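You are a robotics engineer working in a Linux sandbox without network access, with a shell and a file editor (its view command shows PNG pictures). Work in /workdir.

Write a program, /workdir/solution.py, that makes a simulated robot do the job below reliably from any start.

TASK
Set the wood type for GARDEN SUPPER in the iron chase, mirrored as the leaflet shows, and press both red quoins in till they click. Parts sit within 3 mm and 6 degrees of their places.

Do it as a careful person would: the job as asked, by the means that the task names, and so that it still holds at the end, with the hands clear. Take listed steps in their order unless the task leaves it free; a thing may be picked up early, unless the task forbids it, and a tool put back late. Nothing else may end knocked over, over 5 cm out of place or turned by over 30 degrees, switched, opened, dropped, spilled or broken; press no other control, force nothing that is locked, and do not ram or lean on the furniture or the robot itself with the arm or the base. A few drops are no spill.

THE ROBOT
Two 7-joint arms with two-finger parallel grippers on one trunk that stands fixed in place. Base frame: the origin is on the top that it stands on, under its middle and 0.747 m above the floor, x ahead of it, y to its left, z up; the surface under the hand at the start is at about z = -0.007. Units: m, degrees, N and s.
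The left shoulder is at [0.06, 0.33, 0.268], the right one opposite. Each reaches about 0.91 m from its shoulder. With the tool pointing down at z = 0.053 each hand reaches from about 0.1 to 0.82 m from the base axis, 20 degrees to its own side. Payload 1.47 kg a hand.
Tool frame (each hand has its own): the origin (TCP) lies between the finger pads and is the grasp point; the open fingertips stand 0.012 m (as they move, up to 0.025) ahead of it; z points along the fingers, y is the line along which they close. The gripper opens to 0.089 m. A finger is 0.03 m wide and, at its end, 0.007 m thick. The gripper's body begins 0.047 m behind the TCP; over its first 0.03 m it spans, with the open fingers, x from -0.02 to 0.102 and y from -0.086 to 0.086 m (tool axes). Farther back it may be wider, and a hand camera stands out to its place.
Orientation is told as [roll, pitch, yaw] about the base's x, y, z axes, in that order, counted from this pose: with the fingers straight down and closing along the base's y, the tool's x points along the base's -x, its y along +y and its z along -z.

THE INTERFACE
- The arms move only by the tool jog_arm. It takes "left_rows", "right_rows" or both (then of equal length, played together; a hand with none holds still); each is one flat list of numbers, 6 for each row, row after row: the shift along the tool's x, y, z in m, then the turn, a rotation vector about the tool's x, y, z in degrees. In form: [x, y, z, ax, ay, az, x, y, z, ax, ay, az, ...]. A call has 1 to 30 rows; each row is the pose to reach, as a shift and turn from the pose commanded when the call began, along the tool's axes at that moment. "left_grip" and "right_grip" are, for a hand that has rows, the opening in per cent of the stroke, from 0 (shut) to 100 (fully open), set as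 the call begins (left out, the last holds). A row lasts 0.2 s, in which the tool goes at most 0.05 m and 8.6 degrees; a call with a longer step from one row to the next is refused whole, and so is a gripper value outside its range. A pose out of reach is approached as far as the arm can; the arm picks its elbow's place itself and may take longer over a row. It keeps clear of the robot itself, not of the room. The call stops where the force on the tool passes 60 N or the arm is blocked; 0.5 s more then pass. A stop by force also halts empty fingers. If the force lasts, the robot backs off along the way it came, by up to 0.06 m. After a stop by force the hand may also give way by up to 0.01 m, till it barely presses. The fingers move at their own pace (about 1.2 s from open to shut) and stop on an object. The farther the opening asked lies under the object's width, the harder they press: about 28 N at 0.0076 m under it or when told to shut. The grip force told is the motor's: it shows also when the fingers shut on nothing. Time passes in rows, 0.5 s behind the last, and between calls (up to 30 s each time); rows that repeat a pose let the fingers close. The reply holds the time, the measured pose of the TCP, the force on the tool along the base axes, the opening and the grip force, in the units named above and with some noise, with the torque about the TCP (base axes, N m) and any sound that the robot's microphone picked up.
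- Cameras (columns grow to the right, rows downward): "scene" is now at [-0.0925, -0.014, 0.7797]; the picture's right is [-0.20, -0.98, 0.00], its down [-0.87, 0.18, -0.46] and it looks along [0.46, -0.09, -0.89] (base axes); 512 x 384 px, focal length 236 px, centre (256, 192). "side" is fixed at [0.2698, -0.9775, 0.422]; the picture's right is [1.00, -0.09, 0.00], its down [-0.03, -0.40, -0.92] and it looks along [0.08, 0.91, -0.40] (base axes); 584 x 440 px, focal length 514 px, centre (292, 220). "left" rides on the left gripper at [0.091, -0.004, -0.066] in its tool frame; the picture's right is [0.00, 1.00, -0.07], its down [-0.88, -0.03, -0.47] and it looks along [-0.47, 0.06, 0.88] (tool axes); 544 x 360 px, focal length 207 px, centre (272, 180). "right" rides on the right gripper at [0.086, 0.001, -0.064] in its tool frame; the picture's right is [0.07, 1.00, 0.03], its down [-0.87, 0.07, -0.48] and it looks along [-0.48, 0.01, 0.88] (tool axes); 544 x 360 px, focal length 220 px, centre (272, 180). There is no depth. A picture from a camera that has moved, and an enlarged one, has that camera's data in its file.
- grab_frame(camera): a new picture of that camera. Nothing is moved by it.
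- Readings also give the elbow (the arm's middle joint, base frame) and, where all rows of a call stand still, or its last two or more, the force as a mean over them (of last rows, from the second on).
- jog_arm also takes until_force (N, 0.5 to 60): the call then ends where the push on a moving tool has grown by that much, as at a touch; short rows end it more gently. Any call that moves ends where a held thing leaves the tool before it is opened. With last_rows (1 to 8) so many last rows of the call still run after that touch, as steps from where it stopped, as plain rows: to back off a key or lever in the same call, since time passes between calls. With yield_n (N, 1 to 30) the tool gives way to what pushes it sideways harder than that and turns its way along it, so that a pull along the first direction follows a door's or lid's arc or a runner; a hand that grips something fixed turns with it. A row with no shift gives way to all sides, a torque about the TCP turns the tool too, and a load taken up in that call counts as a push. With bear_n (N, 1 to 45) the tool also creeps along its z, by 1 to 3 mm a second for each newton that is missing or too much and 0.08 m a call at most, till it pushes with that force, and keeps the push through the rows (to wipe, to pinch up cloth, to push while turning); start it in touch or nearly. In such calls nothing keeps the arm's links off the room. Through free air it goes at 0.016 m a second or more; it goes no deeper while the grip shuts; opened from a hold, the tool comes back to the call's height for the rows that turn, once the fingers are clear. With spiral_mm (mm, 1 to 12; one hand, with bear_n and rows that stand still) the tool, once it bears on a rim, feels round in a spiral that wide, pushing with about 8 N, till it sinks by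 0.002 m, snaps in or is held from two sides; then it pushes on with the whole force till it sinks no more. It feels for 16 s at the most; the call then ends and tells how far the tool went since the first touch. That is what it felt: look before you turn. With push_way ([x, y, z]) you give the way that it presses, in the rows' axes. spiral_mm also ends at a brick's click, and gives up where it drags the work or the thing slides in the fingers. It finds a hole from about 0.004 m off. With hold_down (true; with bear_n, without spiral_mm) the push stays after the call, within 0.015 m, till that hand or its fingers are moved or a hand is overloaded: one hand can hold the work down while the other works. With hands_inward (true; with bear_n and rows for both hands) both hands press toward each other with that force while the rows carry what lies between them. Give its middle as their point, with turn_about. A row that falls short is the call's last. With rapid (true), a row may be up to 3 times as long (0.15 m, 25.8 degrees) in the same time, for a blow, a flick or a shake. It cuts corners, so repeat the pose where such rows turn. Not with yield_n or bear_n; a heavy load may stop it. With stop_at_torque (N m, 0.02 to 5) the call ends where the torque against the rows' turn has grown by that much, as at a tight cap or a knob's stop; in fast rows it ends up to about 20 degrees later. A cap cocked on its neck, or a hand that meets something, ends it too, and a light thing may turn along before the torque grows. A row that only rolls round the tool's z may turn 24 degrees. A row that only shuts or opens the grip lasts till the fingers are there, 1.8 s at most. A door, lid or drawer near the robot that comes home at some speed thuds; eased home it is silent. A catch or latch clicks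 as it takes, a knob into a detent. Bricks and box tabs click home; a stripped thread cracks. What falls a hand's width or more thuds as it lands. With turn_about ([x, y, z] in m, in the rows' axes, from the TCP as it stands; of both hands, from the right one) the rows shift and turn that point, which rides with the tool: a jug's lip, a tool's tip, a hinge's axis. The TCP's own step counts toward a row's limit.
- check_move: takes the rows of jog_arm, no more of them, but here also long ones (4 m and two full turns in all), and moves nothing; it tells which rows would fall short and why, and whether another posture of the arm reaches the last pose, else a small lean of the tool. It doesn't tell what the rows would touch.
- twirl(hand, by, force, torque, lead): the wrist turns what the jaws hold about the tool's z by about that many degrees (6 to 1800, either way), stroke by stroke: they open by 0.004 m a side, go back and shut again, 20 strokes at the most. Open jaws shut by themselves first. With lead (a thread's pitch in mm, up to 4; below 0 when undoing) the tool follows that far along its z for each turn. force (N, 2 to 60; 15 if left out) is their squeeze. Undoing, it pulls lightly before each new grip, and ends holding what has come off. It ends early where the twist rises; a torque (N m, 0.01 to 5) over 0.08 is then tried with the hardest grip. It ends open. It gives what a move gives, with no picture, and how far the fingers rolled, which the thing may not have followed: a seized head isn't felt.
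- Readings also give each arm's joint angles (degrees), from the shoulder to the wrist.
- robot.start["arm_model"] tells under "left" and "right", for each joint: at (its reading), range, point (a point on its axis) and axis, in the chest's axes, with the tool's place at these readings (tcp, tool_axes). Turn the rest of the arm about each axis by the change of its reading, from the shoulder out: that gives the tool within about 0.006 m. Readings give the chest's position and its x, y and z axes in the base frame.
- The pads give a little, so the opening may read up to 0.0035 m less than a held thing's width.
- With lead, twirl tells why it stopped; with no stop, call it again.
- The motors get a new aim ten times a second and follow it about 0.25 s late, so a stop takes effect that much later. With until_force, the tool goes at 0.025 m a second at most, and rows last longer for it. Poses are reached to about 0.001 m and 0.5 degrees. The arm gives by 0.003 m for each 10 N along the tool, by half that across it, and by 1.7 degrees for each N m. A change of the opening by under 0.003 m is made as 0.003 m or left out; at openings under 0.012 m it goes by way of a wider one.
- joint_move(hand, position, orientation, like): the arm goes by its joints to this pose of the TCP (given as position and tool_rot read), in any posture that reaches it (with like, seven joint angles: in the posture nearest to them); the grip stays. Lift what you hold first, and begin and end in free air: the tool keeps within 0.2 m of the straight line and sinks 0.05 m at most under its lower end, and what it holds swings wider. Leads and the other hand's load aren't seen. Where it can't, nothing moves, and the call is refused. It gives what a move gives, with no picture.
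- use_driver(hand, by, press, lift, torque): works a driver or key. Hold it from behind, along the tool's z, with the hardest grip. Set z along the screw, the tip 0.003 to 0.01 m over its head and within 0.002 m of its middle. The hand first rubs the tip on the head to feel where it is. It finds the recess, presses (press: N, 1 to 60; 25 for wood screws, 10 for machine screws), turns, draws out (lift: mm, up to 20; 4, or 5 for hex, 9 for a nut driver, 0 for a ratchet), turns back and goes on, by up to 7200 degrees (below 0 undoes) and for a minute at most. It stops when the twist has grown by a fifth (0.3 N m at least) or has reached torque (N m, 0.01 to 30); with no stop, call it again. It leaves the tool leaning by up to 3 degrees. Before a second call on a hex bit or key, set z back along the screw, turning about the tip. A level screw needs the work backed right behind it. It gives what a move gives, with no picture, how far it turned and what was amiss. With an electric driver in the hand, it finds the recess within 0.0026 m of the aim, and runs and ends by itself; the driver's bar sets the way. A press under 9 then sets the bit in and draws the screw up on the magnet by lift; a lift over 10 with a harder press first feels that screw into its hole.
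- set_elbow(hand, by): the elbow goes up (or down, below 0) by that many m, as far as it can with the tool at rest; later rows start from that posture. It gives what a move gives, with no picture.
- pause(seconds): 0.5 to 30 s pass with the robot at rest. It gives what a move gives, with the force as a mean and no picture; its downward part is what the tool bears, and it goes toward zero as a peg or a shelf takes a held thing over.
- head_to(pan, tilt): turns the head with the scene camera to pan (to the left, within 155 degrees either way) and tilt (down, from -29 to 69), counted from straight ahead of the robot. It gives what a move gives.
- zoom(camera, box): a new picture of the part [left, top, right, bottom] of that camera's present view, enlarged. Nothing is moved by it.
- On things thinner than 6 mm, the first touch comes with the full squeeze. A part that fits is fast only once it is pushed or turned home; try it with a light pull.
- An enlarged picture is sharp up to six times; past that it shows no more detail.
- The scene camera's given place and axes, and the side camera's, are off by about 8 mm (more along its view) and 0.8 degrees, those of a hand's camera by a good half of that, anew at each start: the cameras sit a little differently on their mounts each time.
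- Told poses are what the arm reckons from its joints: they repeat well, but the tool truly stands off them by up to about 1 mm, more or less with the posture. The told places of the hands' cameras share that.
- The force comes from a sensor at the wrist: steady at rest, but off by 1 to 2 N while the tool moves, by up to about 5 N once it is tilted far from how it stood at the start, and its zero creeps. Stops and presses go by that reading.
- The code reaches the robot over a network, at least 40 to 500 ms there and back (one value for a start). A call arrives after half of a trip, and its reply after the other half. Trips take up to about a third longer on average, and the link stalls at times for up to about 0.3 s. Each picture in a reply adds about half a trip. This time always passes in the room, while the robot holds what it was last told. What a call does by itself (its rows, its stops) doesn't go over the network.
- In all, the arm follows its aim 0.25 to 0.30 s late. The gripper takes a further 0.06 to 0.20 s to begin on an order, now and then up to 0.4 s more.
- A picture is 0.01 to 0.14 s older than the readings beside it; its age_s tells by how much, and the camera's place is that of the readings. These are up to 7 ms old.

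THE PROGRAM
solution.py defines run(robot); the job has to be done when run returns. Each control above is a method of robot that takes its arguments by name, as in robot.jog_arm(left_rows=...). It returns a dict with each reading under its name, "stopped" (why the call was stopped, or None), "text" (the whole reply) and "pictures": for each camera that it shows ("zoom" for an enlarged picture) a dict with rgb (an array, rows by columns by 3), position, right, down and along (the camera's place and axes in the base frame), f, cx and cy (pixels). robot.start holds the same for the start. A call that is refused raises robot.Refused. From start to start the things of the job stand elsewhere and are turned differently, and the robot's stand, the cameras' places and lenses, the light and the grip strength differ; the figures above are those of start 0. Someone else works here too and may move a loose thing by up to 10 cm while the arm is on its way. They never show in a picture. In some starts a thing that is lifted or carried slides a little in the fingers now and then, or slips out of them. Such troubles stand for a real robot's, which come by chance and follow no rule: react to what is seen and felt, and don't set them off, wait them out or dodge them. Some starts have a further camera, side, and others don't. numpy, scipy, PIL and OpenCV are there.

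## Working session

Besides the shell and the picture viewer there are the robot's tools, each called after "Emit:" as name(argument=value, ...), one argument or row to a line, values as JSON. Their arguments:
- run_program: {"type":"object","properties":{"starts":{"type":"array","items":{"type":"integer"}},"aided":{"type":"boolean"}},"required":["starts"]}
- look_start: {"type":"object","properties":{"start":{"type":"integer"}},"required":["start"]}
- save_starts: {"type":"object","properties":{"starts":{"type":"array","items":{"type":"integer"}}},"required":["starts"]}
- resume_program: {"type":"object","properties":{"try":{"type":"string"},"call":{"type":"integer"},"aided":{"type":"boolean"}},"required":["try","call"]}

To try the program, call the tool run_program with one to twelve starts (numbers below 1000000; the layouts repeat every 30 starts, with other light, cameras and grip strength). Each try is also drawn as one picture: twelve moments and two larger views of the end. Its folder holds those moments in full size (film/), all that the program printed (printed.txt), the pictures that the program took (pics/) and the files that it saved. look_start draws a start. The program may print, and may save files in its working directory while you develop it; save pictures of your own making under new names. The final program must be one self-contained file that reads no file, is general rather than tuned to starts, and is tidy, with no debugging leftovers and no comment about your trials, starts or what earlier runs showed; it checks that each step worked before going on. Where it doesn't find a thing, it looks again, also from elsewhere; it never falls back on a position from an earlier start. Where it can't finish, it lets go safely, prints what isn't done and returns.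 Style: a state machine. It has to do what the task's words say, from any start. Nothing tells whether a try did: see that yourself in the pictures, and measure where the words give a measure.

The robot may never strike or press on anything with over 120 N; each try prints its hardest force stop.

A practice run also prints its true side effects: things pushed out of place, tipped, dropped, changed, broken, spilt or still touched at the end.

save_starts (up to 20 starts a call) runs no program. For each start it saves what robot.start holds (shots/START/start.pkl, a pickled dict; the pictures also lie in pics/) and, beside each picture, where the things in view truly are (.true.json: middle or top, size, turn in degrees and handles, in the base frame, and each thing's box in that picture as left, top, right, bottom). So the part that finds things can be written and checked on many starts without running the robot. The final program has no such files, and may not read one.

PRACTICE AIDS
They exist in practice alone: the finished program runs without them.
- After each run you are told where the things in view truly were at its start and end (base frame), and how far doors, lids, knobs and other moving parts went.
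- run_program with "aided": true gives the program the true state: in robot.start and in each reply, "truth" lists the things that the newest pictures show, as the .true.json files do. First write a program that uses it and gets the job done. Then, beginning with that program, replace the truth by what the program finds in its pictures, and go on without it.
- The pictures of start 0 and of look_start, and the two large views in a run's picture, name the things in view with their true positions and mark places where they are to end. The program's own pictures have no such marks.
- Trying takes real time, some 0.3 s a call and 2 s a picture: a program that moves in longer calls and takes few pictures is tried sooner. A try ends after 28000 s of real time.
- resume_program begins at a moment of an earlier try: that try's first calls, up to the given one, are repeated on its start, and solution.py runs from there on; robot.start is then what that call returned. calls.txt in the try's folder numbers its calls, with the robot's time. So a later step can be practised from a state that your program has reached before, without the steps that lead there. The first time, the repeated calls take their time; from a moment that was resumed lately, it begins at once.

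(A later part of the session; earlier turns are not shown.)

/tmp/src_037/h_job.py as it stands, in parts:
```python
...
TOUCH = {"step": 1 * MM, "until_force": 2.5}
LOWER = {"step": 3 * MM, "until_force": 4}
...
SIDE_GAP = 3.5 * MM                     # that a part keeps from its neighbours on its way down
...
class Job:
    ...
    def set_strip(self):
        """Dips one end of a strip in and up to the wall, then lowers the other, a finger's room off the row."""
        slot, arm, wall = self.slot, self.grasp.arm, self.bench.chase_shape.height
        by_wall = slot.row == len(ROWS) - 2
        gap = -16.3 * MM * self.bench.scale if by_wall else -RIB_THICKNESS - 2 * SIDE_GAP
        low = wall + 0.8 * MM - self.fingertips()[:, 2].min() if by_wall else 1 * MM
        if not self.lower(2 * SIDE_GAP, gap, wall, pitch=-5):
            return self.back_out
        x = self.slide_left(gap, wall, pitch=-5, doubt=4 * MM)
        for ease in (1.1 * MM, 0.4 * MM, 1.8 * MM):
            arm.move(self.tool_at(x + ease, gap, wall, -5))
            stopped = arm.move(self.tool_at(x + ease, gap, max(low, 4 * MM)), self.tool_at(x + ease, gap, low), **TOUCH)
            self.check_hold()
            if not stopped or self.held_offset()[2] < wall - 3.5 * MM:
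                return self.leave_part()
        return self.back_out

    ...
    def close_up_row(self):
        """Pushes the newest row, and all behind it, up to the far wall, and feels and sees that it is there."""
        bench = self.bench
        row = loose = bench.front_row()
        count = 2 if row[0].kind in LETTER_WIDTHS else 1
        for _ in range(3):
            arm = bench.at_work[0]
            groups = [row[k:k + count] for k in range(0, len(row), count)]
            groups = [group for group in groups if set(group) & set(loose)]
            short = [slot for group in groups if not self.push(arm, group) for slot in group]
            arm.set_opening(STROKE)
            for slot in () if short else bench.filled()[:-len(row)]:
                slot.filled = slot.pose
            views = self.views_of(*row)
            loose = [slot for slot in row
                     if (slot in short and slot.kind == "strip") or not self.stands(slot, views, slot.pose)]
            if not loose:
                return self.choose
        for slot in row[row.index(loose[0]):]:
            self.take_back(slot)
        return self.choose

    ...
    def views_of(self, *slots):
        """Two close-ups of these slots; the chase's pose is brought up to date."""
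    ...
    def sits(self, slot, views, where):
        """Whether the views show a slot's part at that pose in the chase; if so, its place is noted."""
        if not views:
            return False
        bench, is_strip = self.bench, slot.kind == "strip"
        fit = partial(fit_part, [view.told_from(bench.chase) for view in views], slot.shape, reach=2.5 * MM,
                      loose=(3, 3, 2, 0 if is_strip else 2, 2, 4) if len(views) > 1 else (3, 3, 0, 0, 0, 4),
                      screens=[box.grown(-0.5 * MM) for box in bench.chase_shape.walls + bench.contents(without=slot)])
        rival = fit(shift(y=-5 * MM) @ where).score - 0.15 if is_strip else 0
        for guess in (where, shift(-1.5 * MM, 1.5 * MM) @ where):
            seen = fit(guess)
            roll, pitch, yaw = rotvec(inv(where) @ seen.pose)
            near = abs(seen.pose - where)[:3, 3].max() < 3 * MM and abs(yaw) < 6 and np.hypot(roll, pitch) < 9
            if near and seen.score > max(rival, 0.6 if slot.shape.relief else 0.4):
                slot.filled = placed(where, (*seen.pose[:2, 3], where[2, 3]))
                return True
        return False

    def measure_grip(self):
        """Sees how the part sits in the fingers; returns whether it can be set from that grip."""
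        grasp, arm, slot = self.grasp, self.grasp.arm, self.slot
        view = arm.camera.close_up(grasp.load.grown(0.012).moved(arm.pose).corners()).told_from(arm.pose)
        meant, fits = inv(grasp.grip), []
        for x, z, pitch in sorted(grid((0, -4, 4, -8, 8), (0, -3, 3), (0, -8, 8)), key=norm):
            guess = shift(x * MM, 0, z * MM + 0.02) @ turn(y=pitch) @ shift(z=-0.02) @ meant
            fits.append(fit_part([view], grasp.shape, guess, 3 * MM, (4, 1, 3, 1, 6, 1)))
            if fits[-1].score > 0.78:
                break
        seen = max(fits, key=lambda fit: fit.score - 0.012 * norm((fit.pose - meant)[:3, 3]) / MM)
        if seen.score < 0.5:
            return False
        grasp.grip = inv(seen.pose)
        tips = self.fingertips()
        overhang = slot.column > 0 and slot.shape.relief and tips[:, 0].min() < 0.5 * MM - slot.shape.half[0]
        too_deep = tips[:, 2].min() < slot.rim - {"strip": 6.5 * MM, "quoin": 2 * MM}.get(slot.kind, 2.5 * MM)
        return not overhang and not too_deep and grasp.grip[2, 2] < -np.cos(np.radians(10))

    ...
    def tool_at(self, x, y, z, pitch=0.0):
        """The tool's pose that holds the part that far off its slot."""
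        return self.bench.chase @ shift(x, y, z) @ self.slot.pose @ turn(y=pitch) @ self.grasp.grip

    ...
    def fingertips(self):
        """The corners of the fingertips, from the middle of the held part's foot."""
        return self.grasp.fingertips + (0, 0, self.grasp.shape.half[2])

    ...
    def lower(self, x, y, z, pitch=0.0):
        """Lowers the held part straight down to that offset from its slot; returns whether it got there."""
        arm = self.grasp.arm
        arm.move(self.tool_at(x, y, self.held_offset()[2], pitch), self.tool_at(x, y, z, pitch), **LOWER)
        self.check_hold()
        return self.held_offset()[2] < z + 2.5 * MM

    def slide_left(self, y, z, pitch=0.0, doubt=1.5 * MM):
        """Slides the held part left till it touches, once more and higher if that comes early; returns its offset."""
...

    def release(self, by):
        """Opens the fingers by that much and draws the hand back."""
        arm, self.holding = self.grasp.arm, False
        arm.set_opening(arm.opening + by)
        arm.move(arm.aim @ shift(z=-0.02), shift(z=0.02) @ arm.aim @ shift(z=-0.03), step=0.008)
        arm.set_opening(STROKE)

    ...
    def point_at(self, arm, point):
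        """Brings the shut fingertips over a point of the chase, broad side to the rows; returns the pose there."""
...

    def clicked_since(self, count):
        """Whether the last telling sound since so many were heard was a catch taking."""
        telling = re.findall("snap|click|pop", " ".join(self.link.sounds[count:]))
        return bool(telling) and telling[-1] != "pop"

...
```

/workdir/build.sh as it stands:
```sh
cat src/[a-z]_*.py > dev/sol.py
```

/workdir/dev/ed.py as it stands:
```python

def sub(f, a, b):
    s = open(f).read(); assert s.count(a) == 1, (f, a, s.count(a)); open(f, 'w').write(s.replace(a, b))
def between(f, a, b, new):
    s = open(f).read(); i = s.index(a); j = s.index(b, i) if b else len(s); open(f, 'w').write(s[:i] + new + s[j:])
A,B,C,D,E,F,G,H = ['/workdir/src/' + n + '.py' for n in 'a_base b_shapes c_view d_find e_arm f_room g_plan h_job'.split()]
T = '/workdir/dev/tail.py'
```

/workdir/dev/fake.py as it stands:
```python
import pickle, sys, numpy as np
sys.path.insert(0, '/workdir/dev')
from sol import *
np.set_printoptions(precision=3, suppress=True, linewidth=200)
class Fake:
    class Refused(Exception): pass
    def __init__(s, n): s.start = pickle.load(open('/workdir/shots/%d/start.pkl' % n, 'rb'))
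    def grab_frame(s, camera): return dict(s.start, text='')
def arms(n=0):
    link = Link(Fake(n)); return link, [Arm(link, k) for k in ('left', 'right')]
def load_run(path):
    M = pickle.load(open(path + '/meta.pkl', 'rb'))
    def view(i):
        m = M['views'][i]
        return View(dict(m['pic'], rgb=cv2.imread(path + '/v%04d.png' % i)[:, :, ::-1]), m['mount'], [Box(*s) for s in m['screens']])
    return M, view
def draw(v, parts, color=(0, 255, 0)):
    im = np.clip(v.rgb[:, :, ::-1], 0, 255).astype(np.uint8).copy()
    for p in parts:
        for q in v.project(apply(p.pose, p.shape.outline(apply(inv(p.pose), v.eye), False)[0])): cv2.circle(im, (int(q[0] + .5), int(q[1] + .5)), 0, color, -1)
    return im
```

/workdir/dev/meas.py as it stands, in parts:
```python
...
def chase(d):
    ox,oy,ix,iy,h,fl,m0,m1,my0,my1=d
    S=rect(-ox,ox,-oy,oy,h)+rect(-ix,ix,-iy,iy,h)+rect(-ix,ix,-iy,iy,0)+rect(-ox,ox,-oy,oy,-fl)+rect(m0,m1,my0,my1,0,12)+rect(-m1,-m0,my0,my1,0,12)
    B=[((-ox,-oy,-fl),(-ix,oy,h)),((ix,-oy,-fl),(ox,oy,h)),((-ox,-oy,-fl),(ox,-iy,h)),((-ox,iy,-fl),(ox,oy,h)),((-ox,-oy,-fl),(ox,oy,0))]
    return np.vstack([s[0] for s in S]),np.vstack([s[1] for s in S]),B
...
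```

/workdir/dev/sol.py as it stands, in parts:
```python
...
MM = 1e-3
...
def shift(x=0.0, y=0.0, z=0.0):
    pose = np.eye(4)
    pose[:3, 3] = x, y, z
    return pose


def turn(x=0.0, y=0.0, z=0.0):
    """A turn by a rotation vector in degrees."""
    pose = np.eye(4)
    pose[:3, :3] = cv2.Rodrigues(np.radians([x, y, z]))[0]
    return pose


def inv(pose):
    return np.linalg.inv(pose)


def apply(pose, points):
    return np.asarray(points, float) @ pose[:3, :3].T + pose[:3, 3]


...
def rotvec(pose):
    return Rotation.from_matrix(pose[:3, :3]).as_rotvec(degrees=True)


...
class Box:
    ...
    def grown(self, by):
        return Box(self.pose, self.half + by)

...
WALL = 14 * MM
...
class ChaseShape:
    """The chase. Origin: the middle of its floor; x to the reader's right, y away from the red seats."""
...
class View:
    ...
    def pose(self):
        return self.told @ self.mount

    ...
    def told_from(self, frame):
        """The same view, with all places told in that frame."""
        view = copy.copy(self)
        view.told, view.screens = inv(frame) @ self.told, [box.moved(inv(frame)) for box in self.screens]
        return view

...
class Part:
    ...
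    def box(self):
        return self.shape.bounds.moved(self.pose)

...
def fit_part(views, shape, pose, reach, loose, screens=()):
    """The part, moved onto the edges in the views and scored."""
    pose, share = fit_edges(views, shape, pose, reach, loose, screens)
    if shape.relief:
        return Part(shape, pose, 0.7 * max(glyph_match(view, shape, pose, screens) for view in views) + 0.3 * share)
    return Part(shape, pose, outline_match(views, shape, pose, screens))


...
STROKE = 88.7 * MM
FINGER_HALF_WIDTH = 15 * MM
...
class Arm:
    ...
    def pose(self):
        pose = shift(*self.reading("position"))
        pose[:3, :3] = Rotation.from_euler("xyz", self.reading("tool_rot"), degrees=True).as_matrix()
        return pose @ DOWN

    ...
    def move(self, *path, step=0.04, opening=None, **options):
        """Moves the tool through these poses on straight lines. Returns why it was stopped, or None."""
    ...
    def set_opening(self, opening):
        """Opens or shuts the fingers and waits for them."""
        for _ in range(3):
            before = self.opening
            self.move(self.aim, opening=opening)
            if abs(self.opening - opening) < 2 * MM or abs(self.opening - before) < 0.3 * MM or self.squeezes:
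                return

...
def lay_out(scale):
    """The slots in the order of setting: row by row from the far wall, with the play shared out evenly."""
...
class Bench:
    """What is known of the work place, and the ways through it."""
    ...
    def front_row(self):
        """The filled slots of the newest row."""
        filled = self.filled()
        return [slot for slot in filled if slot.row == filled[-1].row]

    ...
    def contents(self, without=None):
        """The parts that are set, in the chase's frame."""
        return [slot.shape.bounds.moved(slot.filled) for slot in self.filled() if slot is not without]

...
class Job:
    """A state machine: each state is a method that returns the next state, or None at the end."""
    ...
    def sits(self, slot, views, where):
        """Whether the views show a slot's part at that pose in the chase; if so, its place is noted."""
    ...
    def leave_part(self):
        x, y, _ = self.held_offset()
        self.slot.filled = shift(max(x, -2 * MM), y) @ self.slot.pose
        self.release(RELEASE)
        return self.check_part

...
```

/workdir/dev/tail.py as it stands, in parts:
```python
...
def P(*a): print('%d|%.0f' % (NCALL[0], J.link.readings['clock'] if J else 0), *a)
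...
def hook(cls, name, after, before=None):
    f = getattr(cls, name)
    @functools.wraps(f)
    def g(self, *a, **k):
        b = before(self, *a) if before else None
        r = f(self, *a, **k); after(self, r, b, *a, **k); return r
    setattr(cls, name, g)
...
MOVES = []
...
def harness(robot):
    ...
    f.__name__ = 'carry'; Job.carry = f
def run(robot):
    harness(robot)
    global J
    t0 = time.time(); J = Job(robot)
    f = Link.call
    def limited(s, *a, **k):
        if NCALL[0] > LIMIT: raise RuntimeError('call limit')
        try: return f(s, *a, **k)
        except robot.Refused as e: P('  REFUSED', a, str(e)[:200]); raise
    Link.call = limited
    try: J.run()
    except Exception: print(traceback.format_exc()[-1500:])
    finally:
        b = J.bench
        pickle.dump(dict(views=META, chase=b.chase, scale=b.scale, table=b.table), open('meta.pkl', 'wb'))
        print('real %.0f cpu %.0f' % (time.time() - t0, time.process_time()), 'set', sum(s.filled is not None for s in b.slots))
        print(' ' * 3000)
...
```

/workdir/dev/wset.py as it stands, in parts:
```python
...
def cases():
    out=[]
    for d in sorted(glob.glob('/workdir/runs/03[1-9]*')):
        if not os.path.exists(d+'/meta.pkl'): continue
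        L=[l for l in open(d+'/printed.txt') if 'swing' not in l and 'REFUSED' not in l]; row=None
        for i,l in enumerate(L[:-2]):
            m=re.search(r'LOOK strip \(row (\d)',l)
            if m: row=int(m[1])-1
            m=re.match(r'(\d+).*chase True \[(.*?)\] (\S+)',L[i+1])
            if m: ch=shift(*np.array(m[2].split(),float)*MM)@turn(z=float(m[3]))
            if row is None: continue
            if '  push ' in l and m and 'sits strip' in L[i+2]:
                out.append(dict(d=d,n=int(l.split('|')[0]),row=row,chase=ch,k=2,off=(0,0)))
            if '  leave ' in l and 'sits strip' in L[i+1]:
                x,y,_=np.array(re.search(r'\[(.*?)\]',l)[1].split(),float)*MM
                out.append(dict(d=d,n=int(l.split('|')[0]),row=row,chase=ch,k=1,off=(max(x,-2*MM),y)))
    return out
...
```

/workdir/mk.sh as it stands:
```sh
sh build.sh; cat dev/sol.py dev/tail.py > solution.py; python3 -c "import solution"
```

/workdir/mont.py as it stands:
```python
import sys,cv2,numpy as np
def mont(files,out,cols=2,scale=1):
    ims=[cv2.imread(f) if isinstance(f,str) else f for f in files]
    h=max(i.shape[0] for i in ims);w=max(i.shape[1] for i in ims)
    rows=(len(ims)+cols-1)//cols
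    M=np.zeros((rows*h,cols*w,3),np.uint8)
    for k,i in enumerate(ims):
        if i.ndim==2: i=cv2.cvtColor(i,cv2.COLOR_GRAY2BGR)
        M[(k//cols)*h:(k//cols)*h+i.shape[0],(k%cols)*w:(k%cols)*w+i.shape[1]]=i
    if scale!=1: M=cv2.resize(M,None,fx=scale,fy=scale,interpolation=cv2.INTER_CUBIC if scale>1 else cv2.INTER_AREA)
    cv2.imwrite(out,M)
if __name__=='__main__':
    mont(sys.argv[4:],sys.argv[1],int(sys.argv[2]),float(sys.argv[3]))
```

```bash
cd /workdir && cp -r src /tmp/src_038 && python3 - <<'E'
import sys; sys.path.insert(0,'dev')
from ed import *
sub(H,'''        if not self.lower(2 * SIDE_GAP, gap, wall, pitch=-5):
            return self.back_out
        x = self.slide_left(gap, wall, pitch=-5, doubt=4 * MM)
        for ease in (1.1 * MM, 0.4 * MM, 1.8 * MM):
''','''        x = self.feel_for_wall(gap, wall, pitch=-5)
        for ease in () if x is None else (1.1 * MM, 0.4 * MM, 1.8 * MM):
''')
sub(H,'''    def release(self, by):
''','''    def feel_for_wall(self, y, z, pitch):
        """Slides the held strip's dipped end up to the wall, deeper if it passes over; returns its offset, or None."""
        for _ in range(3):
            if not self.lower(2 * SIDE_GAP, y, z, pitch):
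                break
            x = self.slide_left(y, z, pitch, doubt=4 * MM)
            if x > -6 * MM:
                return x
            self.grasp.arm.move(self.tool_at(2 * SIDE_GAP, y, z, pitch), step=3 * MM)
            self.grasp.grip = inv(shift(z=2.5 * MM) @ turn(y=2)) @ self.grasp.grip
        return None

    def release(self, by):
''')
sub(H,'''        grasp.grip = inv(seen.pose)
        tips = self.fingertips()
''','''        if slot.kind == "strip":  # seen along its length, its height and pitch are only half to be trusted
            seen.pose = between(shift((seen.pose - meant)[0, 3]) @ meant, seen.pose, 0.5)
        grasp.grip = inv(seen.pose)
        tips = self.fingertips()
''')
between(H,'''        bench, is_strip = self.bench, slot.kind == "strip"
''','''            roll, pitch, yaw = rotvec(inv(where)''','''        rival = self.fit_set_part(slot, views, shift(y=-5 * MM) @ where).score - 0.15 if slot.kind == "strip" else 0
        for guess in (where, shift(-1.5 * MM, 1.5 * MM) @ where):
            seen = self.fit_set_part(slot, views, guess)
''')
sub(H,'''    def measure_grip(self):
''','''    def perched_end(self, slot, views):
        """The side, -1 or 1, on which the views show a strip's end lying on the wall; 0 if they show none."""
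        for side in (-1, 1) if views and slot.kind == "strip" else ():
            seen = self.fit_set_part(slot, views, slot.pose @ shift(6 * MM * side, 0, 5 * MM) @ turn(y=-4 * side))
            raised = (seen.pose - slot.pose)[2, 3] > 3 * MM
            if raised and seen.score > self.fit_set_part(slot, views, slot.pose).score + 0.15:
                return side
        return 0

    def fit_set_part(self, slot, views, guess):
        """A slot's part, fitted to the views from that pose in the chase."""
        bench = self.bench
        loose = (3, 3, 2, 0 if slot.kind == "strip" else 2, 2, 4) if len(views) > 1 else (3, 3, 0, 0, 0, 4)
        screens = [box.grown(-0.5 * MM) for box in bench.chase_shape.walls + bench.contents(without=slot)]
        return fit_part([view.told_from(bench.chase) for view in views], slot.shape, guess, 2.5 * MM, loose, screens)

    def measure_grip(self):
''')
sub(H,'''            views = self.views_of(*row)
            loose = [slot for slot in row
''','''            views = self.views_of(*row)
            side = self.perched_end(row[0], views)
            if side:
                self.push_off_wall(bench.at_work[0], row[0], side)
                continue
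            loose = [slot for slot in row
''')
sub(H,'''    def clicked_since(self, count):
''','''    def push_off_wall(self, arm, slot, side):
        """Pushes a strip lengthwise till its end on that side drops from the wall into the chase."""
        shape, out = self.bench.chase_shape, self.bench.chase[:3, 0] * side
        x = side * (shape.outer[0] + FINGER_HALF_WIDTH)
        tool = self.point_at(arm, (x, slot.pose[1, 3] - 3 * MM, shape.height + 4 * MM))
        if not arm.move(tool, **LOWER):
            arm.move(shift(*out * -(WALL * shape.scale + 3 * MM)) @ tool, **TOUCH)
        arm.move(shift(*out * 3 * MM) @ arm.aim, step=2 * MM)
        arm.move(shift(z=0.04) @ arm.aim, step=0.01)
        arm.set_opening(STROKE)

    def clicked_since(self, count):
''')
E
grep -n "def perched_end" -A10 src/h_job.py; awk 'length>120' src/*.py
```

```text
596:    def perched_end(self, slot, views):
597-        """The side, -1 or 1, on which the views show a strip's end lying on the wall; 0 if they show none."""
598-        for side in (-1, 1) if views and slot.kind == "strip" else ():
599-            seen = self.fit_set_part(slot, views, slot.pose @ shift(6 * MM * side, 0, 5 * MM) @ turn(y=-4 * side))
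600-            raised = (seen.pose - slot.pose)[2, 3] > 3 * MM
601-            if raised and seen.score > self.fit_set_part(slot, views, slot.pose).score + 0.15:
602-                return side
603-        return 0
604-
605-    def fit_set_part(self, slot, views, guess):
606-        """A slot's part, fitted to the views from that pose in the chase."""
```

```bash
cd /workdir && python3 - <<'E'
import sys; sys.path.insert(0,'dev')
from ed import *
sub(T,'''def run(robot):
    harness(robot)
''','''hook(Job, 'perched_end', lambda s, r, b, sl, v: r and P('  PERCHED', r))
hook(Job, 'push_off_wall', lambda s, r, b, arm, sl, side: P('  NUDGE', *['%s%s%s' % (apply(inv(s.bench.chase), m[0][:3, 3]) * 1e3, (s.bench.chase[:3, :3].T @ m[1]), '*' * m[2]) for m in MOVES[-7:-1]]))
STRIPTEST = 1
def strip_harness(robot):
    rng = np.random.default_rng(int(robot.start['pictures']['scene']['rgb'].sum() % 1000))
    modes = dict(zip((1, 3, 5), rng.permutation(['left', 'right', 'high', 'low']))); plain = Job.set_strip
    def f(s):
        m = modes.pop(s.slot.row, None); P('  MODE', m)
        if m in ('high', 'low'):
            k = 1 if m == 'high' else -.75
            s.grasp.grip = shift(z=4 * MM * k) @ turn(y=3 * k) @ s.grasp.grip
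        if m in ('left', 'right'):
            k = -1 if m == 'left' else 1
            s.lower(k * rng.uniform(4, 9) * MM, -16.3 * MM * s.bench.scale if s.slot.row == 5 else -21 * MM, 6 * MM, -4 * k)
            return s.leave_part()
        return plain(s)
    f.__name__ = 'set_strip'; Job.set_strip = f
def run(robot):
    harness(robot)
    if STRIPTEST: strip_harness(robot)
''')
E
sed -i 's/^LIMIT = .*/LIMIT = 1300/' dev/tail.py && sh mk.sh && python3 -c "import solution"
```

```text
(no output)
```

Emit:
run_program(
  starts=[130,104,141,142,146,136],
  aided=true,
)

```text
start 130: the program ran to its end; ended at 1538 s after 811 calls; force stops 0; side effects: none; picture: runs/040_start130/film.png
truly, at the start (base frame, m): iron chase middle [0.304, 0.088, 0.002], turned -95.0 degrees; letter g block middle [0.155, 0.023, 0.004], turned -103.0 degrees; letter a block middle [0.477, -0.011, 0.004], turned -98.0 degrees; letter r block middle [0.174, 0.199, 0.004], turned -81.0 degrees; letter d block middle [0.228, 0.265, 0.01], turned 38.0 degrees; letter e block middle [0.17, -0.044, 0.004], turned 152.0 degrees; letter n block middle [-0.008, 0.143, 0.004], turned -100.0 degrees; spacing strip middle [0.337, -0.156, 0.004], turned -50.0 degrees; leaf block middle [0.489, 0.126, 0.004], turned 97.0 degrees; daisy block middle [0.44, 0.056, 0.004], turned -123.0 degrees; leaf block middle [0.253, 0.452, 0.01], turned 33.0 degrees; spacing strip middle [0.454, -0.249, 0.004], turned -84.0 degrees; letter s block middle [0.339, 0.381, 0.01], turned 122.0 degrees; letter u block middle [0.193, 0.402, 0.01], turned 20.0 degrees; letter p block middle [0.276, -0.352, 0.004], turned -154.0 degrees; letter p block middle [0.352, 0.335, 0.01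], turned 7.0 degrees
truly, at the end (base frame, m): iron chase middle [0.305, 0.088, 0.002], turned -95.0 degrees; letter g block middle [0.358, 0.023, 0.014], turned -95.0 degrees; letter a block middle [0.36, 0.048, 0.014], turned -95.0 degrees; letter r block middle [0.288, 0.152, 0.014], turned -95.0 degrees; letter d block middle [0.365, 0.098, 0.014], turned -95.0 degrees; letter e block middle [0.367, 0.12, 0.014], turned -95.0 degrees; letter n block middle [0.369, 0.143, 0.014], turned -95.0 degrees; spacing strip middle [0.259, 0.093, 0.008], turned 85.0 degrees; leaf block middle [0.327, 0.131, 0.014], turned 85.0 degrees; daisy block middle [0.323, 0.087, 0.014], turned 85.0 degrees; leaf block middle [0.319, 0.043, 0.014], turned -95.0 degrees; spacing strip middle [0.34, 0.084, 0.008], turned 85.0 degrees; letter s block middle [0.276, 0.028, 0.014], turned -95.0 degrees; letter u block middle [0.279, 0.054, 0.014], turned -95.0 degrees; letter p block middle [0.281, 0.08, 0.014], turned -95.0 degrees; letter p block middle [0.284, 0.106, 0.014], turned -95.0 degrees

start 104: the program ran to its end; ended at 1547 s after 743 calls; force stops 0; side effects: none; picture: runs/040_start104/film.png
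truly, at the start (base frame, m): iron chase middle [0.326, -0.019, 0.006], turned -81.0 degrees; letter g block middle [0.136, 0.067, 0.008], turned -34.0 degrees; letter a block middle [0.438, 0.319, 0.014], turned 27.0 degrees; letter r block middle [0.353, 0.333, 0.014], turned 53.0 degrees; letter d block middle [0.403, 0.361, 0.014], turned -32.0 degrees; letter e block middle [0.344, 0.286, 0.014], turned -8.0 degrees; letter n block middle [0.482, 0.333, 0.014], turned -99.0 degrees; spacing strip middle [0.378, -0.222, 0.009], turned 97.0 degrees; leaf block middle [0.182, 0.231, 0.014], turned -72.0 degrees; daisy block middle [0.3, -0.364, 0.014], turned -152.0 degrees; leaf block middle [0.465, 0.117, 0.008], turned 101.0 degrees; spacing strip middle [0.187, -0.06, 0.003], turned -85.0 degrees; letter s block middle [0.502, -0.268, 0.014], turned -161.0 degrees; letter u block middle [0.415, -0.18, 0.014], turned -8.0 degrees; letter p block middle [0.238, 0.326, 0.014], turned 59.0 degrees; letter p block middle [0.087, 0.005, 0.008], turned -37.0 degrees
truly, at the end (base frame, m): iron chase middle [0.327, -0.019, 0.006], turned -81.0 degrees; letter g block middle [0.387, -0.064, 0.016], turned -81.0 degrees; letter a block middle [0.383, -0.041, 0.016], turned -81.0 degrees; letter r block middle [0.298, 0.033, 0.016], turned -81.0 degrees; letter d block middle [0.377, 0.003, 0.016], turned -81.0 degrees; letter e block middle [0.301, 0.013, 0.016], turned -81.0 degrees; letter n block middle [0.37, 0.044, 0.016], turned -81.0 degrees; spacing strip middle [0.286, -0.024, 0.011], turned -81.0 degrees; leaf block middle [0.336, 0.024, 0.016], turned -81.0 degrees; daisy block middle [0.342, -0.016, 0.016], turned 99.0 degrees; leaf block middle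 [0.348, -0.056, 0.016], turned -81.0 degrees; spacing strip middle [0.358, -0.014, 0.011], turned 99.0 degrees; letter s block middle [0.315, -0.077, 0.016], turned -81.0 degrees; letter u block middle [0.311, -0.053, 0.016], turned -81.0 degrees; letter p block middle [0.304, -0.007, 0.016], turned -81.0 degrees; letter p block middle [0.308, -0.03, 0.016], turned -81.0 degrees

start 141: the program ran to its end; ended at 1416 s after 801 calls; force stops 0; side effects: none; picture: runs/040_start141/film.png
truly, at the start (base frame, m): iron chase middle [0.317, -0.04, 0.008], turned -89.0 degrees; letter g block middle [0.309, -0.351, 0.016], turned -166.0 degrees; letter a block middle [0.201, 0.202, 0.016], turned 28.0 degrees; letter r block middle [0.103, 0.022, 0.01], turned -3.0 degrees; letter d block middle [0.246, 0.124, 0.016], turned -22.0 degrees; letter e block middle [0.359, -0.168, 0.01], turned 3.0 degrees; letter n block middle [0.335, -0.279, 0.016], turned 70.0 degrees; spacing strip middle [0.388, -0.303, 0.01], turned -79.0 degrees; leaf block middle [0.459, 0.013, 0.01], turned 77.0 degrees; daisy block middle [0.347, 0.213, 0.016], turned -157.0 degrees; leaf block middle [0.249, 0.214, 0.016], turned 103.0 degrees; spacing strip middle [0.512, -0.199, 0.01], turned 92.0 degrees; letter s block middle [0.186, 0.272, 0.016], turned -14.0 degrees; letter u block middle [0.503, 0.148, 0.01], turned 110.0 degrees; letter p block middle [0.356, 0.286, 0.016], turned -151.0 degrees; letter p block middle [0.381, 0.084, 0.01], turned -21.0 degrees
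truly, at the end (base frame, m): iron chase middle [0.317, -0.039, 0.008], turned -89.0 degrees; letter g block middle [0.374, -0.096, 0.019], turned -89.0 degrees; letter a block middle [0.374, -0.072, 0.019], turned -89.0 degrees; letter r block middle [0.295, 0.02, 0.019], turned -89.0 degrees; letter d block middle [0.373, -0.024, 0.019], turned -89.0 degrees; letter e block middle [0.373, -0.002, 0.019], turned -89.0 degrees; letter n block middle [0.373, 0.02, 0.019], turned -89.0 degrees; spacing strip middle [0.317, -0.039, 0.014], turned 91.0 degrees; leaf block middle [0.335, -0.082, 0.019], turned 91.0 degrees; daisy block middle [0.334, -0.038, 0.019], turned -89.0 degrees; leaf block middle [0.334, 0.004, 0.019], turned 91.0 degrees; spacing strip middle [0.351, -0.039, 0.014], turned -89.0 degrees; letter s block middle [0.296, -0.099, 0.019], turned -89.0 degrees; letter u block middle [0.296, -0.074, 0.019], turned -89.0 degrees; letter p block middle [0.295, -0.048, 0.019], turned -89.0 degrees; letter p block middle [0.295, -0.024, 0.019], turned -89.0 degrees

start 142: the program ran to its end; ended at 1266 s after 707 calls; force stops 0; side effects: none; picture: runs/040_start142/film.png
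truly, at the start (base frame, m): iron chase middle [0.32, -0.024, 0.001], turned -100.0 degrees; letter g block middle [0.499, 0.292, 0.01], turned 149.0 degrees; letter a block middle [0.177, -0.293, 0.007], turned -159.0 degrees; letter r block middle [0.233, 0.136, 0.004], turned -143.0 degrees; letter d block middle [0.489, 0.369, 0.01], turned 38.0 degrees; letter e block middle [0.177, -0.104, 0.004], turned 71.0 degrees; letter n block middle [0.366, 0.4, 0.01], turned -99.0 degrees; spacing strip middle [0.379, -0.253, 0.004], turned -174.0 degrees; leaf block middle [0.457, -0.112, 0.004], turned -98.0 degrees; daisy block middle [0.504, -0.183, 0.01], turned 56.0 degrees; leaf block middle [0.475, 0.077, 0.004], turned 63.0 degrees; spacing strip middle [0.387, -0.433, -0.002], turned 175.0 degrees; letter s block middle [0.424, 0.332, 0.01], turned 33.0 degrees; letter u block middle [0.325, 0.155, 0.004], turned 97.0 degrees; letter p block middle [0.518, -0.054, 0.004], turned -75.0 degrees; letter p block middle [0.565, 0.302, 0.01], turned -130.0 degrees
truly, at the end (base frame, m): iron chase middle [0.32, -0.024, 0.001], turned -100.0 degrees; letter g block middle [0.368, -0.095, 0.013], turned -100.0 degrees; letter a block middle [0.373, -0.069, 0.013], turned -100.0 degrees; letter r block middle [0.377, -0.044, 0.013], turned -100.0 degrees; letter d block middle [0.382, -0.019, 0.013], turned -100.0 degrees; letter e block middle [0.304, 0.021, 0.013], turned -100.0 degrees; letter n block middle [0.39, 0.028, 0.013], turned -100.0 degrees; spacing strip middle [0.32, -0.023, 0.007], turned 80.0 degrees; leaf block middle [0.33, -0.072, 0.013], turned -100.0 degrees; daisy block middle [0.338, -0.026, 0.013], turned 80.0 degrees; leaf block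 middle [0.346, 0.019, 0.013], turned 80.0 degrees; spacing strip middle [0.356, -0.03, 0.007], turned -100.0 degrees; letter s block middle [0.285, -0.082, 0.013], turned -100.0 degrees; letter u block middle [0.29, -0.056, 0.013], turned -100.0 degrees; letter p block middle [0.3, -0.003, 0.013], turned -100.0 degrees; letter p block middle [0.295, -0.029, 0.013], turned -100.0 degrees

start 146: the program ran to its end; ended at 1239 s after 738 calls; force stops 0; side effects: none; picture: runs/040_start146/film.png
truly, at the start (base frame, m): iron chase middle [0.322, 0.029, 0.003], turned -87.0 degrees; letter g block middle [0.261, 0.395, 0.012], turned 168.0 degrees; letter a block middle [0.355, 0.381, 0.012], turned -86.0 degrees; letter r block middle [0.292, -0.179, 0.012], turned 179.0 degrees; letter d block middle [0.446, 0.395, 0.012], turned 18.0 degrees; letter e block middle [0.388, -0.346, 0.012], turned 22.0 degrees; letter n block middle [0.357, 0.266, 0.012], turned -91.0 degrees; spacing strip middle [0.358, -0.214, 0.006], turned 63.0 degrees; leaf block middle [0.247, 0.268, 0.012], turned -2.0 degrees; daisy block middle [0.186, -0.049, 0.005], turned -171.0 degrees; leaf block middle [0.467, 0.096, 0.005], turned -103.0 degrees; spacing strip middle [0.435, -0.216, 0.006], turned 85.0 degrees; letter s block middle [0.404, 0.213, 0.012], turned 119.0 degrees; letter u block middle [0.478, -0.015, 0.005], turned 137.0 degrees; letter p block middle [0.503, -0.065, 0.005], turned -79.0 degrees; letter p block middle [0.165, 0.112, 0.005], turned 83.0 degrees
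truly, at the end (base frame, m): iron chase middle [0.323, 0.029, 0.003], turned -87.0 degrees; letter g block middle [0.384, -0.027, 0.015], turned -87.0 degrees; letter a block middle [0.383, -0.001, 0.015], turned -87.0 degrees; letter r block middle [0.381, 0.024, 0.015], turned -87.0 degrees; letter d block middle [0.38, 0.048, 0.015], turned -87.0 degrees; letter e block middle [0.379, 0.07, 0.015], turned -87.0 degrees; letter n block middle [0.378, 0.093, 0.015], turned -87.0 degrees; spacing strip middle [0.358, 0.031, 0.009], turned -87.0 degrees; leaf block middle [0.343, -0.013, 0.015], turned -87.0 degrees; daisy block middle [0.34, 0.031, 0.015], turned -87.0 degrees; leaf block middle [0.338, 0.075, 0.015], turned -87.0 degrees; spacing strip middle [0.278, 0.028, 0.009], turned -87.0 degrees; letter s block middle [0.304, -0.033, 0.015], turned -87.0 degrees; letter u block middle [0.302, -0.007, 0.015], turned -87.0 degrees; letter p block middle [0.301, 0.019, 0.015], turned -87.0 degrees; letter p block middle [0.299, 0.045, 0.015], turned -87.0 degrees

start 136: the program ran to its end; ended at 1427 s after 793 calls; force stops 0; side effects: none; picture: runs/040_start136/film.png
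truly, at the start (base frame, m): iron chase middle [0.321, 0.09, 0.002], turned -97.0 degrees; letter g block middle [0.479, 0.057, 0.004], turned -151.0 degrees; letter a block middle [0.412, 0.312, 0.01], turned 162.0 degrees; letter r block middle [0.452, 0.377, 0.01], turned 85.0 degrees; letter d block middle [0.062, 0.173, 0.004], turned -163.0 degrees; letter e block middle [0.141, 0.036, 0.004], turned -51.0 degrees; letter n block middle [0.18, 0.362, 0.004], turned 58.0 degrees; spacing strip middle [0.371, -0.166, 0.005], turned 89.0 degrees; leaf block middle [0.276, 0.464, 0.01], turned -141.0 degrees; daisy block middle [0.515, -0.19, 0.01], turned -42.0 degrees; leaf block middle [0.385, 0.46, 0.01], turned -25.0 degrees; spacing strip middle [0.421, -0.293, 0.005], turned -180.0 degrees; letter s block middle [0.433, -0.094, 0.01], turned -177.0 degrees; letter u block middle [0.513, 0.262, 0.01], turned 90.0 degrees; letter p block middle [0.084, -0.006, 0.004], turned 31.0 degrees; letter p block middle [0.172, 0.416, 0.004], turned -121.0 degrees
truly, at the end (base frame, m): iron chase middle [0.322, 0.091, 0.002], turned -97.0 degrees; letter g block middle [0.369, 0.029, 0.012], turned -97.0 degrees; letter a block middle [0.372, 0.053, 0.012], turned -97.0 degrees; letter r block middle [0.374, 0.076, 0.012], turned -97.0 degrees; letter d block middle [0.377, 0.098, 0.012], turned -97.0 degrees; letter e block middle [0.379, 0.119, 0.012], turned -97.0 degrees; letter n block middle [0.382, 0.14, 0.012], turned -97.0 degrees; spacing strip middle [0.354, 0.087, 0.007], turned -97.0 degrees; leaf block middle [0.333, 0.048, 0.012], turned 83.0 degrees; daisy block middle [0.338, 0.089, 0.012], turned -97.0 degrees; leaf block middle [0.343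, 0.13, 0.012], turned 83.0 degrees; spacing strip middle [0.322, 0.091, 0.007], turned 83.0 degrees; letter s block middle [0.294, 0.036, 0.012], turned -97.0 degrees; letter u block middle [0.297, 0.06, 0.012], turned -97.0 degrees; letter p block middle [0.303, 0.108, 0.012], turned -97.0 degrees; letter p block middle [0.3, 0.084, 0.012], turned -97.0 degrees
```

```bash
cd /workdir && for d in runs/040_*; do echo "== $d"; grep -v 'swing\|REFUSED' $d/printed.txt | awk '/MODE/{on=1} /LOOK/&&!/strip/{on=0} on&&!/chase True/ || /^Done|^Not done|^Stopped/' | sed 's/push \(True\|False\).*/push \1/; s/; the commanded.*//; s/  */ /g' | sed 's/\(sits strip [A-Za-z]* [0-9.]* \[[^]]*\]\).*/\1/; s/NUDGE.*\(\[[^]]*\]\[[^]]*\]\*\? \[[^]]*\]\[[^]]*\]\*\? \[[^]]*\]\[[^]]*\]\*\?\)$/NUDGE \1/' | cut -d'|' -f2- | cut -d' ' -f2- | cut -c1-56 | tr '\n' ';' | sed 's/;MODE/\nMODE/g'; echo; done
```

```text
== runs/040_start104
MODE high;slide True [ -8.1 -20.6 9.2] [-0.3 0. 0.1];slide True [ -0.7 -20.7 9.8] [ 0.2 -0. 0.2];leave [ 0.2 -20.8 1. ] [-0.4 0.2 0.1];sits strip True 0.85 [ -0.1 -21.2 0. ];push True;sits strip True 1.00 [-0.1 0.4 -0.6]
MODE right;lower True [ 6.8 -21. 6. -4000. ] [ 7.1 -21.2 6.2] [-1.1;leave [ 7.1 -21.2 6.2] [-1.1 0.1 0.6];sits strip True 0.67 [ 8.2 -21.5 0. ];push True;PERCHED 1;NUDGE [78.5 -3.3 37.6][-1.1 0.1 -0.1] [81. -3.8 37.6][-1;push True;sits strip True 0.96 [-0.6 1. -0.5]
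MODE left;leave [ -3.6 -14.7 5.7] [ 0.1 -0.7 0.6];sits strip True 0.83 [ -2.1 -15.1 0. ];push True;sits strip True 0.87 [-1. 1.3 -0.3];done: strip (row 4, place 1) is not in its place;
== runs/040_start130
MODE left;leave [ -8.9 -20.7 5.9] [0.1 0.1 0.2];sits strip True 0.67 [ -1.4 -20.7 0. ];push True;PERCHED -1;NUDGE [-85.8 32.3 39. ][-0.9 -0.3 -0.2] [-88.8 32.4 39.1;push True;sits strip True 0.99 [ 0.5 0.5 -0.7]
MODE right;leave [ 5.9 -21.1 6.2] [-1.2 0.4 -0.3];sits strip True 1.00 [ 6.5 -21.5 0. ];push True;PERCHED 1;NUDGE [86.3 -4.1 38.7][-1.2 0.3 -0.3] [89.2 -3.8 38.9][-;push True;sits strip True 0.96 [ 0.1 0.6 -0.9]
MODE low;slide True [ -1. -17.1 10.6] [ 0.5 0. -0.1];leave [ 0.1 -17.1 6.4] [ 0.1 -0.2 0.3];sits strip True 0.99 [ 0.1 -17. 0. ];push True;sits strip True 0.40 [-0.9 -0.8 1.1];the type is set and both quoins have clicked.;
== runs/040_start136
MODE low;lower True [ 7. -21. 9.6 -5000. ] [ 7.1 -20.5 10.6] [0.4;slide True [ -0.9 -21.4 10.7] [0.9 0. 0.4];leave [ -0.5 -20.8 4.1] [ 1.2 -0.2 0.4];sits strip True 0.68 [ -0.5 -21.2 0. ];push True;sits strip True 0.86 [ 0.1 0.7 -0.1]
MODE right;leave [ 7.3 -21.2 5.6] [ 0. -0.1 0.1];sits strip True 0.99 [ 8.2 -21.2 0. ];push True;PERCHED 1;NUDGE [80.3 -3.8 37.7][0.1 0.1 0. ] [83.5 -3.4 37.7][-0.;push True;sits strip True 0.85 [-0.6 1.3 0.2]
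MODE high;slide True [ -8.3 -15.9 9.8] [-0.1 -0. -0.2];slide True [ -1.2 -15.5 9.9] [ 0.5 -0.2 0. ];leave [ -0.1 -15.4 4.1] [-0.1 0.3 -0.2];sits strip True 0.99 [ -0.1 -14.9 0. ];push True;sits strip True 0.91 [0. 1.7 0.7];the type is set and both quoins have clicked.;
== runs/040_start141
MODE right;leave [ 7.9 -20.5 6. ] [-0.7 0.2 0.8];sits strip True 0.70 [ 8.3 -21. 0. ];push True;PERCHED 1;NUDGE [83.5 30.8 38.1][-0.6 0.3 0.7] [85.8 30.9 38.3][-0;push True;sits strip True 0.99 [-0.3 0.6 -0.8]
MODE high;slide True [ -7.9 -20.9 10.5] [-0.4 -0.1 0.6];slide True [ -1. -21.2 10.2] [ 0.2 -0. 0.7];leave [ 0.4 -20.7 1.1] [-0.2 0.2 0.7];sits strip True 0.98 [ 0.1 -21.3 0. ];push True;sits strip True 0.86 [-0.3 1.2 -0.1]
MODE low;lower True [ 7. -16.4 10. -5000. ] [ 6.7 -16.3 11.8] [-0;slide True [ 1.1 -16.3 11.7] [-0.7 -0.1 0.6];leave [ 1.4 -16.1 8.2] [-1.4 -0.1 0.2];sits strip True 0.97 [ 1.2 -16.8 0. ];push True;sits strip True 0.92 [ 0.8 1.6 -0.2];the type is set and both quoins have clicked.;
== runs/040_start142
MODE high;slide True [ -7.9 -21.2 10.8] [0.6 0.1 0. ];slide True [ -1.1 -21.1 10.3] [ 1.1 -0.2 0.3];leave [ -0. -20.7 1.1] [ 0.4 -0.2 0.3];sits strip True 0.97 [ -0.4 -21.6 0. ];push True;sits strip True 0.98 [-0.2 0.4 -0.3]
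MODE low;lower True [ 7. -21. 10.7 -5000. ] [ 6.6 -21.1 11.7] [ 1;slide True [ -1.8 -21.2 11.7] [ 1.3 -0.3 0.6];leave [ -1.2 -20.9 4.4] [ 1.2 -0.4 0.6];sits strip True 0.99 [ -1.2 -21. 0. ];push True;sits strip True 0.98 [-0.7 1.3 -0.1]
MODE left;leave [ -7. -17.5 6.2] [0.2 0.2 0.6];sits strip True 0.65 [ 0.1 -18.1 0. ];push True;PERCHED -1;NUDGE [-88.6 -52. 39.4][0.1 0. 0.4] [-91.3 -51.8 39. ][ ;push True;sits strip True 0.92 [-0.1 1.9 0.4];the type is set and both quoins have clicked.;
== runs/040_start146
MODE left;leave [ -6. -21.1 5.9] [ 0.2 -0.6 1.6];sits strip True 0.83 [ -1.4 -21.3 0. ];push True;sits strip False 0.62 [-0. 0.6 5.3];sits strip False 0.71 [0.1 0.3 5.4];push False;PERCHED -1;NUDGE [-86. 31.4 38.6][-0.8 -0.2 0.4] [-88.3 31.4 38.4][;push True;sits strip True 0.79 [0.5 0.8 0.2]
MODE right;leave [ 4.2 -21.4 5.6] [-0.3 0. 0.2];sits strip True 0.68 [ 4.3 -21.7 0. ];push True;sits strip True 0.85 [-0.8 1.2 -0.1]
MODE high;slide True [ -8.2 -16.7 10.5] [-0.2 0. 0.2];slide True [ -0.8 -16.8 10.7] [-0.1 -0.1 0.1];leave [ -0.1 -17.4 3.2] [-0.3 0. 0.6];sits strip True 0.91 [ -0.1 -17.2 0. ];push True;sits strip True 0.85 [-1. 1.7 -0.2];the type is set and both quoins have clicked.;
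```

```bash
cd /workdir && grep -A40 REVIEW runs/040_start104/printed.txt | grep -v '^\s*$' | grep 'strip\|chase' | cut -c1-100; n=$(grep -A40 REVIEW runs/040_start104/printed.txt | grep 'strip False' | head -1 | cut -d'|' -f1); echo $n; python3 mont.py /tmp/m.png 3 0.95 $(for i in $(seq $((n-6)) $((n+7))); do ls runs/040_start104/v0$i.png 2>/dev/null; done | head -6 | tee /dev/stderr)
```

```text
702|1489   chase True [326.8 -18.2   5.8] -81.31 share 1.00
707|1496   chase True [327.1 -18.2   5.7] -81.31 share 0.86
707|1496   sits strip False 0.50 [-0.  -0.1 -1. ] [ 0.  -0.  -0.1]
712|1503   chase True [326.9 -18.2   6.1] -81.32 share 0.96
712|1503   sits strip True 0.70 [-0.  -0.  -1.2] [-0.  0. -0.]
717|1509   chase True [326.8 -18.2   6.1] -81.33 share 0.97
722|1516   chase True [326.8 -18.1   5.9] -81.32 share 0.98
722|1516   sits strip False 0.49 [-0.3  0.4 -1.2] [-0.  -0.  -0.1]
727|1523   chase True [326.8 -18.    6. ] -81.33 share 0.97
727|1523   sits strip False 0.49 [-0.3  0.3 -1.3] [-0.  0. -0.]
732|1529   chase True [326.8 -18.2   5.8] -81.32 share 0.98
737|1536   chase True [326.7 -18.2   5.7] -81.31 share 0.99
737|1536   sits strip True 0.87 [-1.3  1.3 -0.3] [-0.  -0.  -0.1]
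742|1542   chase True [326.3 -18.1   5.7] -81.36 share 1.00
Not done: strip (row 4, place 1) is not in its place
707runs/040_start104/v0701.png
runs/040_start104/v0702.png
runs/040_start104/v0704.png
runs/040_start104/v0706.png
runs/040_start104/v0707.png
runs/040_start104/v0709.png
```

View /tmp/m.png

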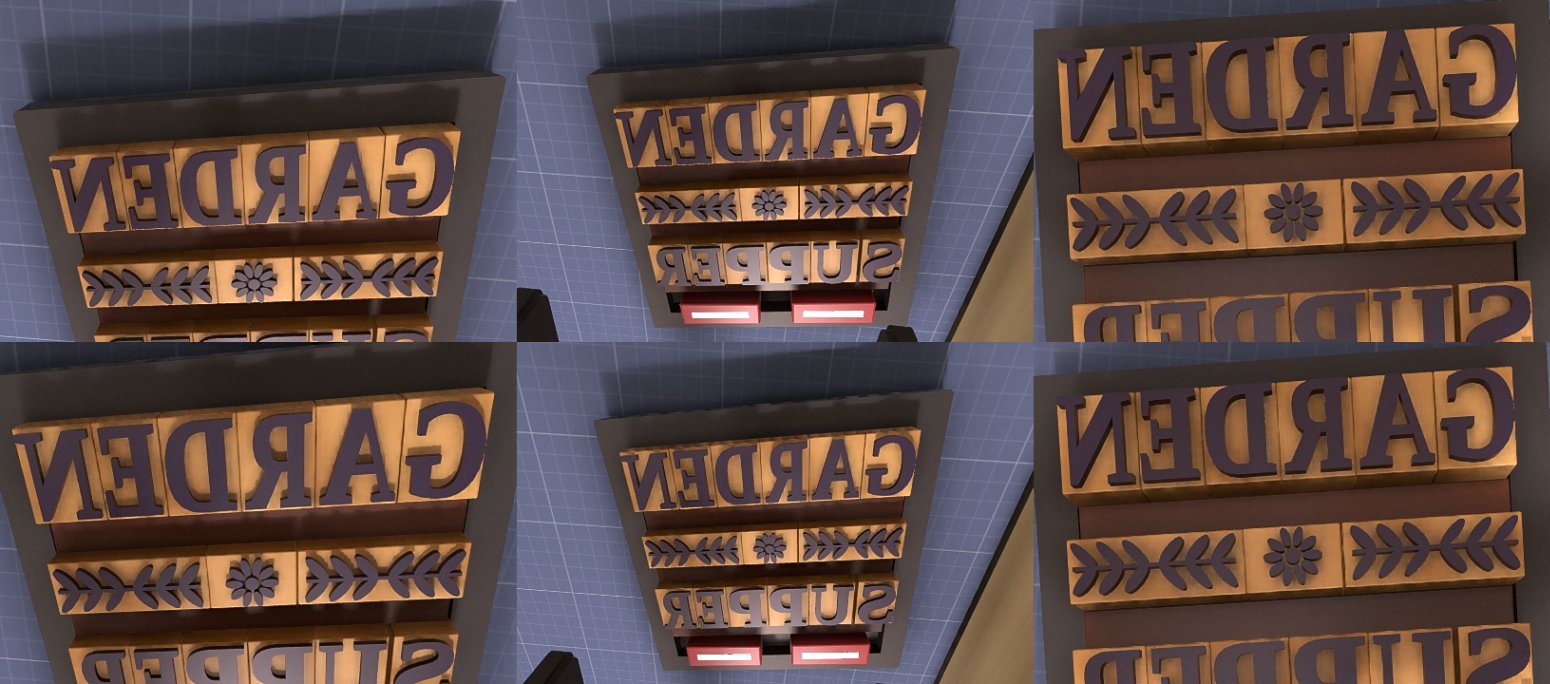

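```bash
cd /workdir && python3 - <<'E'
import sys; sys.path.insert(0,'dev')
from ed import *
sub(H,'''        rival = self.fit_set_part(slot, views, shift(y=-5 * MM) @ where).score - 0.15 if slot.kind == "strip" else 0
''','''        may_lag = slot.kind == "strip" and slot in self.bench.front_row()
        rival = self.fit_set_part(slot, views, shift(y=-5 * MM) @ where).score - 0.15 if may_lag else 0
''')
between(H,'''        for side in (-1, 1) if views and slot.kind == "strip" else ():
''','''    def fit_set_part(''','''        if not views or slot.kind != "strip":
            return 0
        rests = [shift(6 * MM * side, 0, 5 * MM * abs(side)) @ turn(y=-4 * side) for side in (0, -1, 1)]
        fits = [self.fit_set_part(slot, views, slot.pose @ rest) for rest in rests]
        raised = [fit for fit in fits if (fit.pose - slot.pose)[2, 3] > 3 * MM]
        best = max(fits, key=lambda fit: fit.score - 0.15 * (fit in raised))
        return np.sign(best.pose[2, 0]) if best in raised else 0

''')
sub(T,'STRIPTEST = 1','STRIPTEST = 0')
E
sh build.sh; awk 'length>120' src/*.py
cat > dev/wset2.py <<'E'
from wset import *
import wset,types
def work2(c):
    M,view=load_run(c['d']); V=[view(i) for i in [i for i in sorted(M['views']) if i>c['n']][:2]]
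    b=Bench.__new__(Bench); b.chase=c['chase']; b.chase_shape=ChaseShape(M['scale']); b.slots=lay_out(M['scale'])
    for s in b.slots:
        if s.row<=c['row']: s.filled=s.pose
    j=Job.__new__(Job); j.bench=b; slot=b.front_row()[0]
    return j.perched_end(slot,V), j.sits(slot,V,slot.pose)
if __name__=='__main__':
    C=[c for c in cases() if c['k']==2]; R=Pool(2).map(work2,C); print(len(C))
    for c,r in zip(C,R):
        if r[0] or not r[1]: print(c['d'][-12:],c['n'],c['row'],r)
E
sed -i "s#glob.glob('/workdir/runs/03\[1-9\]\*')#glob.glob('/workdir/runs/03[1-9]*')+glob.glob('/workdir/runs/040*')#; s#and m and 'sits strip' in L\[i+2\]#and m and ('sits strip' in L[i+2] or 'PERCHED' in L[i+2])#" dev/wset.py; cd dev; python3 wset2.py
```

```text
205
/031_start49 320 1 (0, False)
/031_start58 309 1 (0, False)
035_start106 365 1 (0, False)
039_start130 371 3 (np.float64(-1.0), True)
039_start130 428 3 (np.float64(-1.0), True)
040_start104 371 3 (np.float64(1.0), True)
040_start130 253 1 (np.float64(-1.0), True)
040_start130 395 3 (np.float64(1.0), True)
040_start136 413 3 (np.float64(1.0), True)
040_start141 230 1 (np.float64(1.0), True)
040_start142 573 5 (np.float64(-1.0), True)
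040_start146 220 1 (np.float64(-1.0), False)
040_start146 241 1 (np.float64(-1.0), False)
```

```bash
cd /workdir && sh build.sh && cp dev/sol.py solution.py && python3 -c "import solution" && tail -3 solution.py && md5sum solution.py && cp solution.py /tmp/solution_final2.py && cp -r src /tmp/src_041
```

```text
def run(robot):
    Job(robot).run()
948531f29d478f94ddeadce90652f728  solution.py
```

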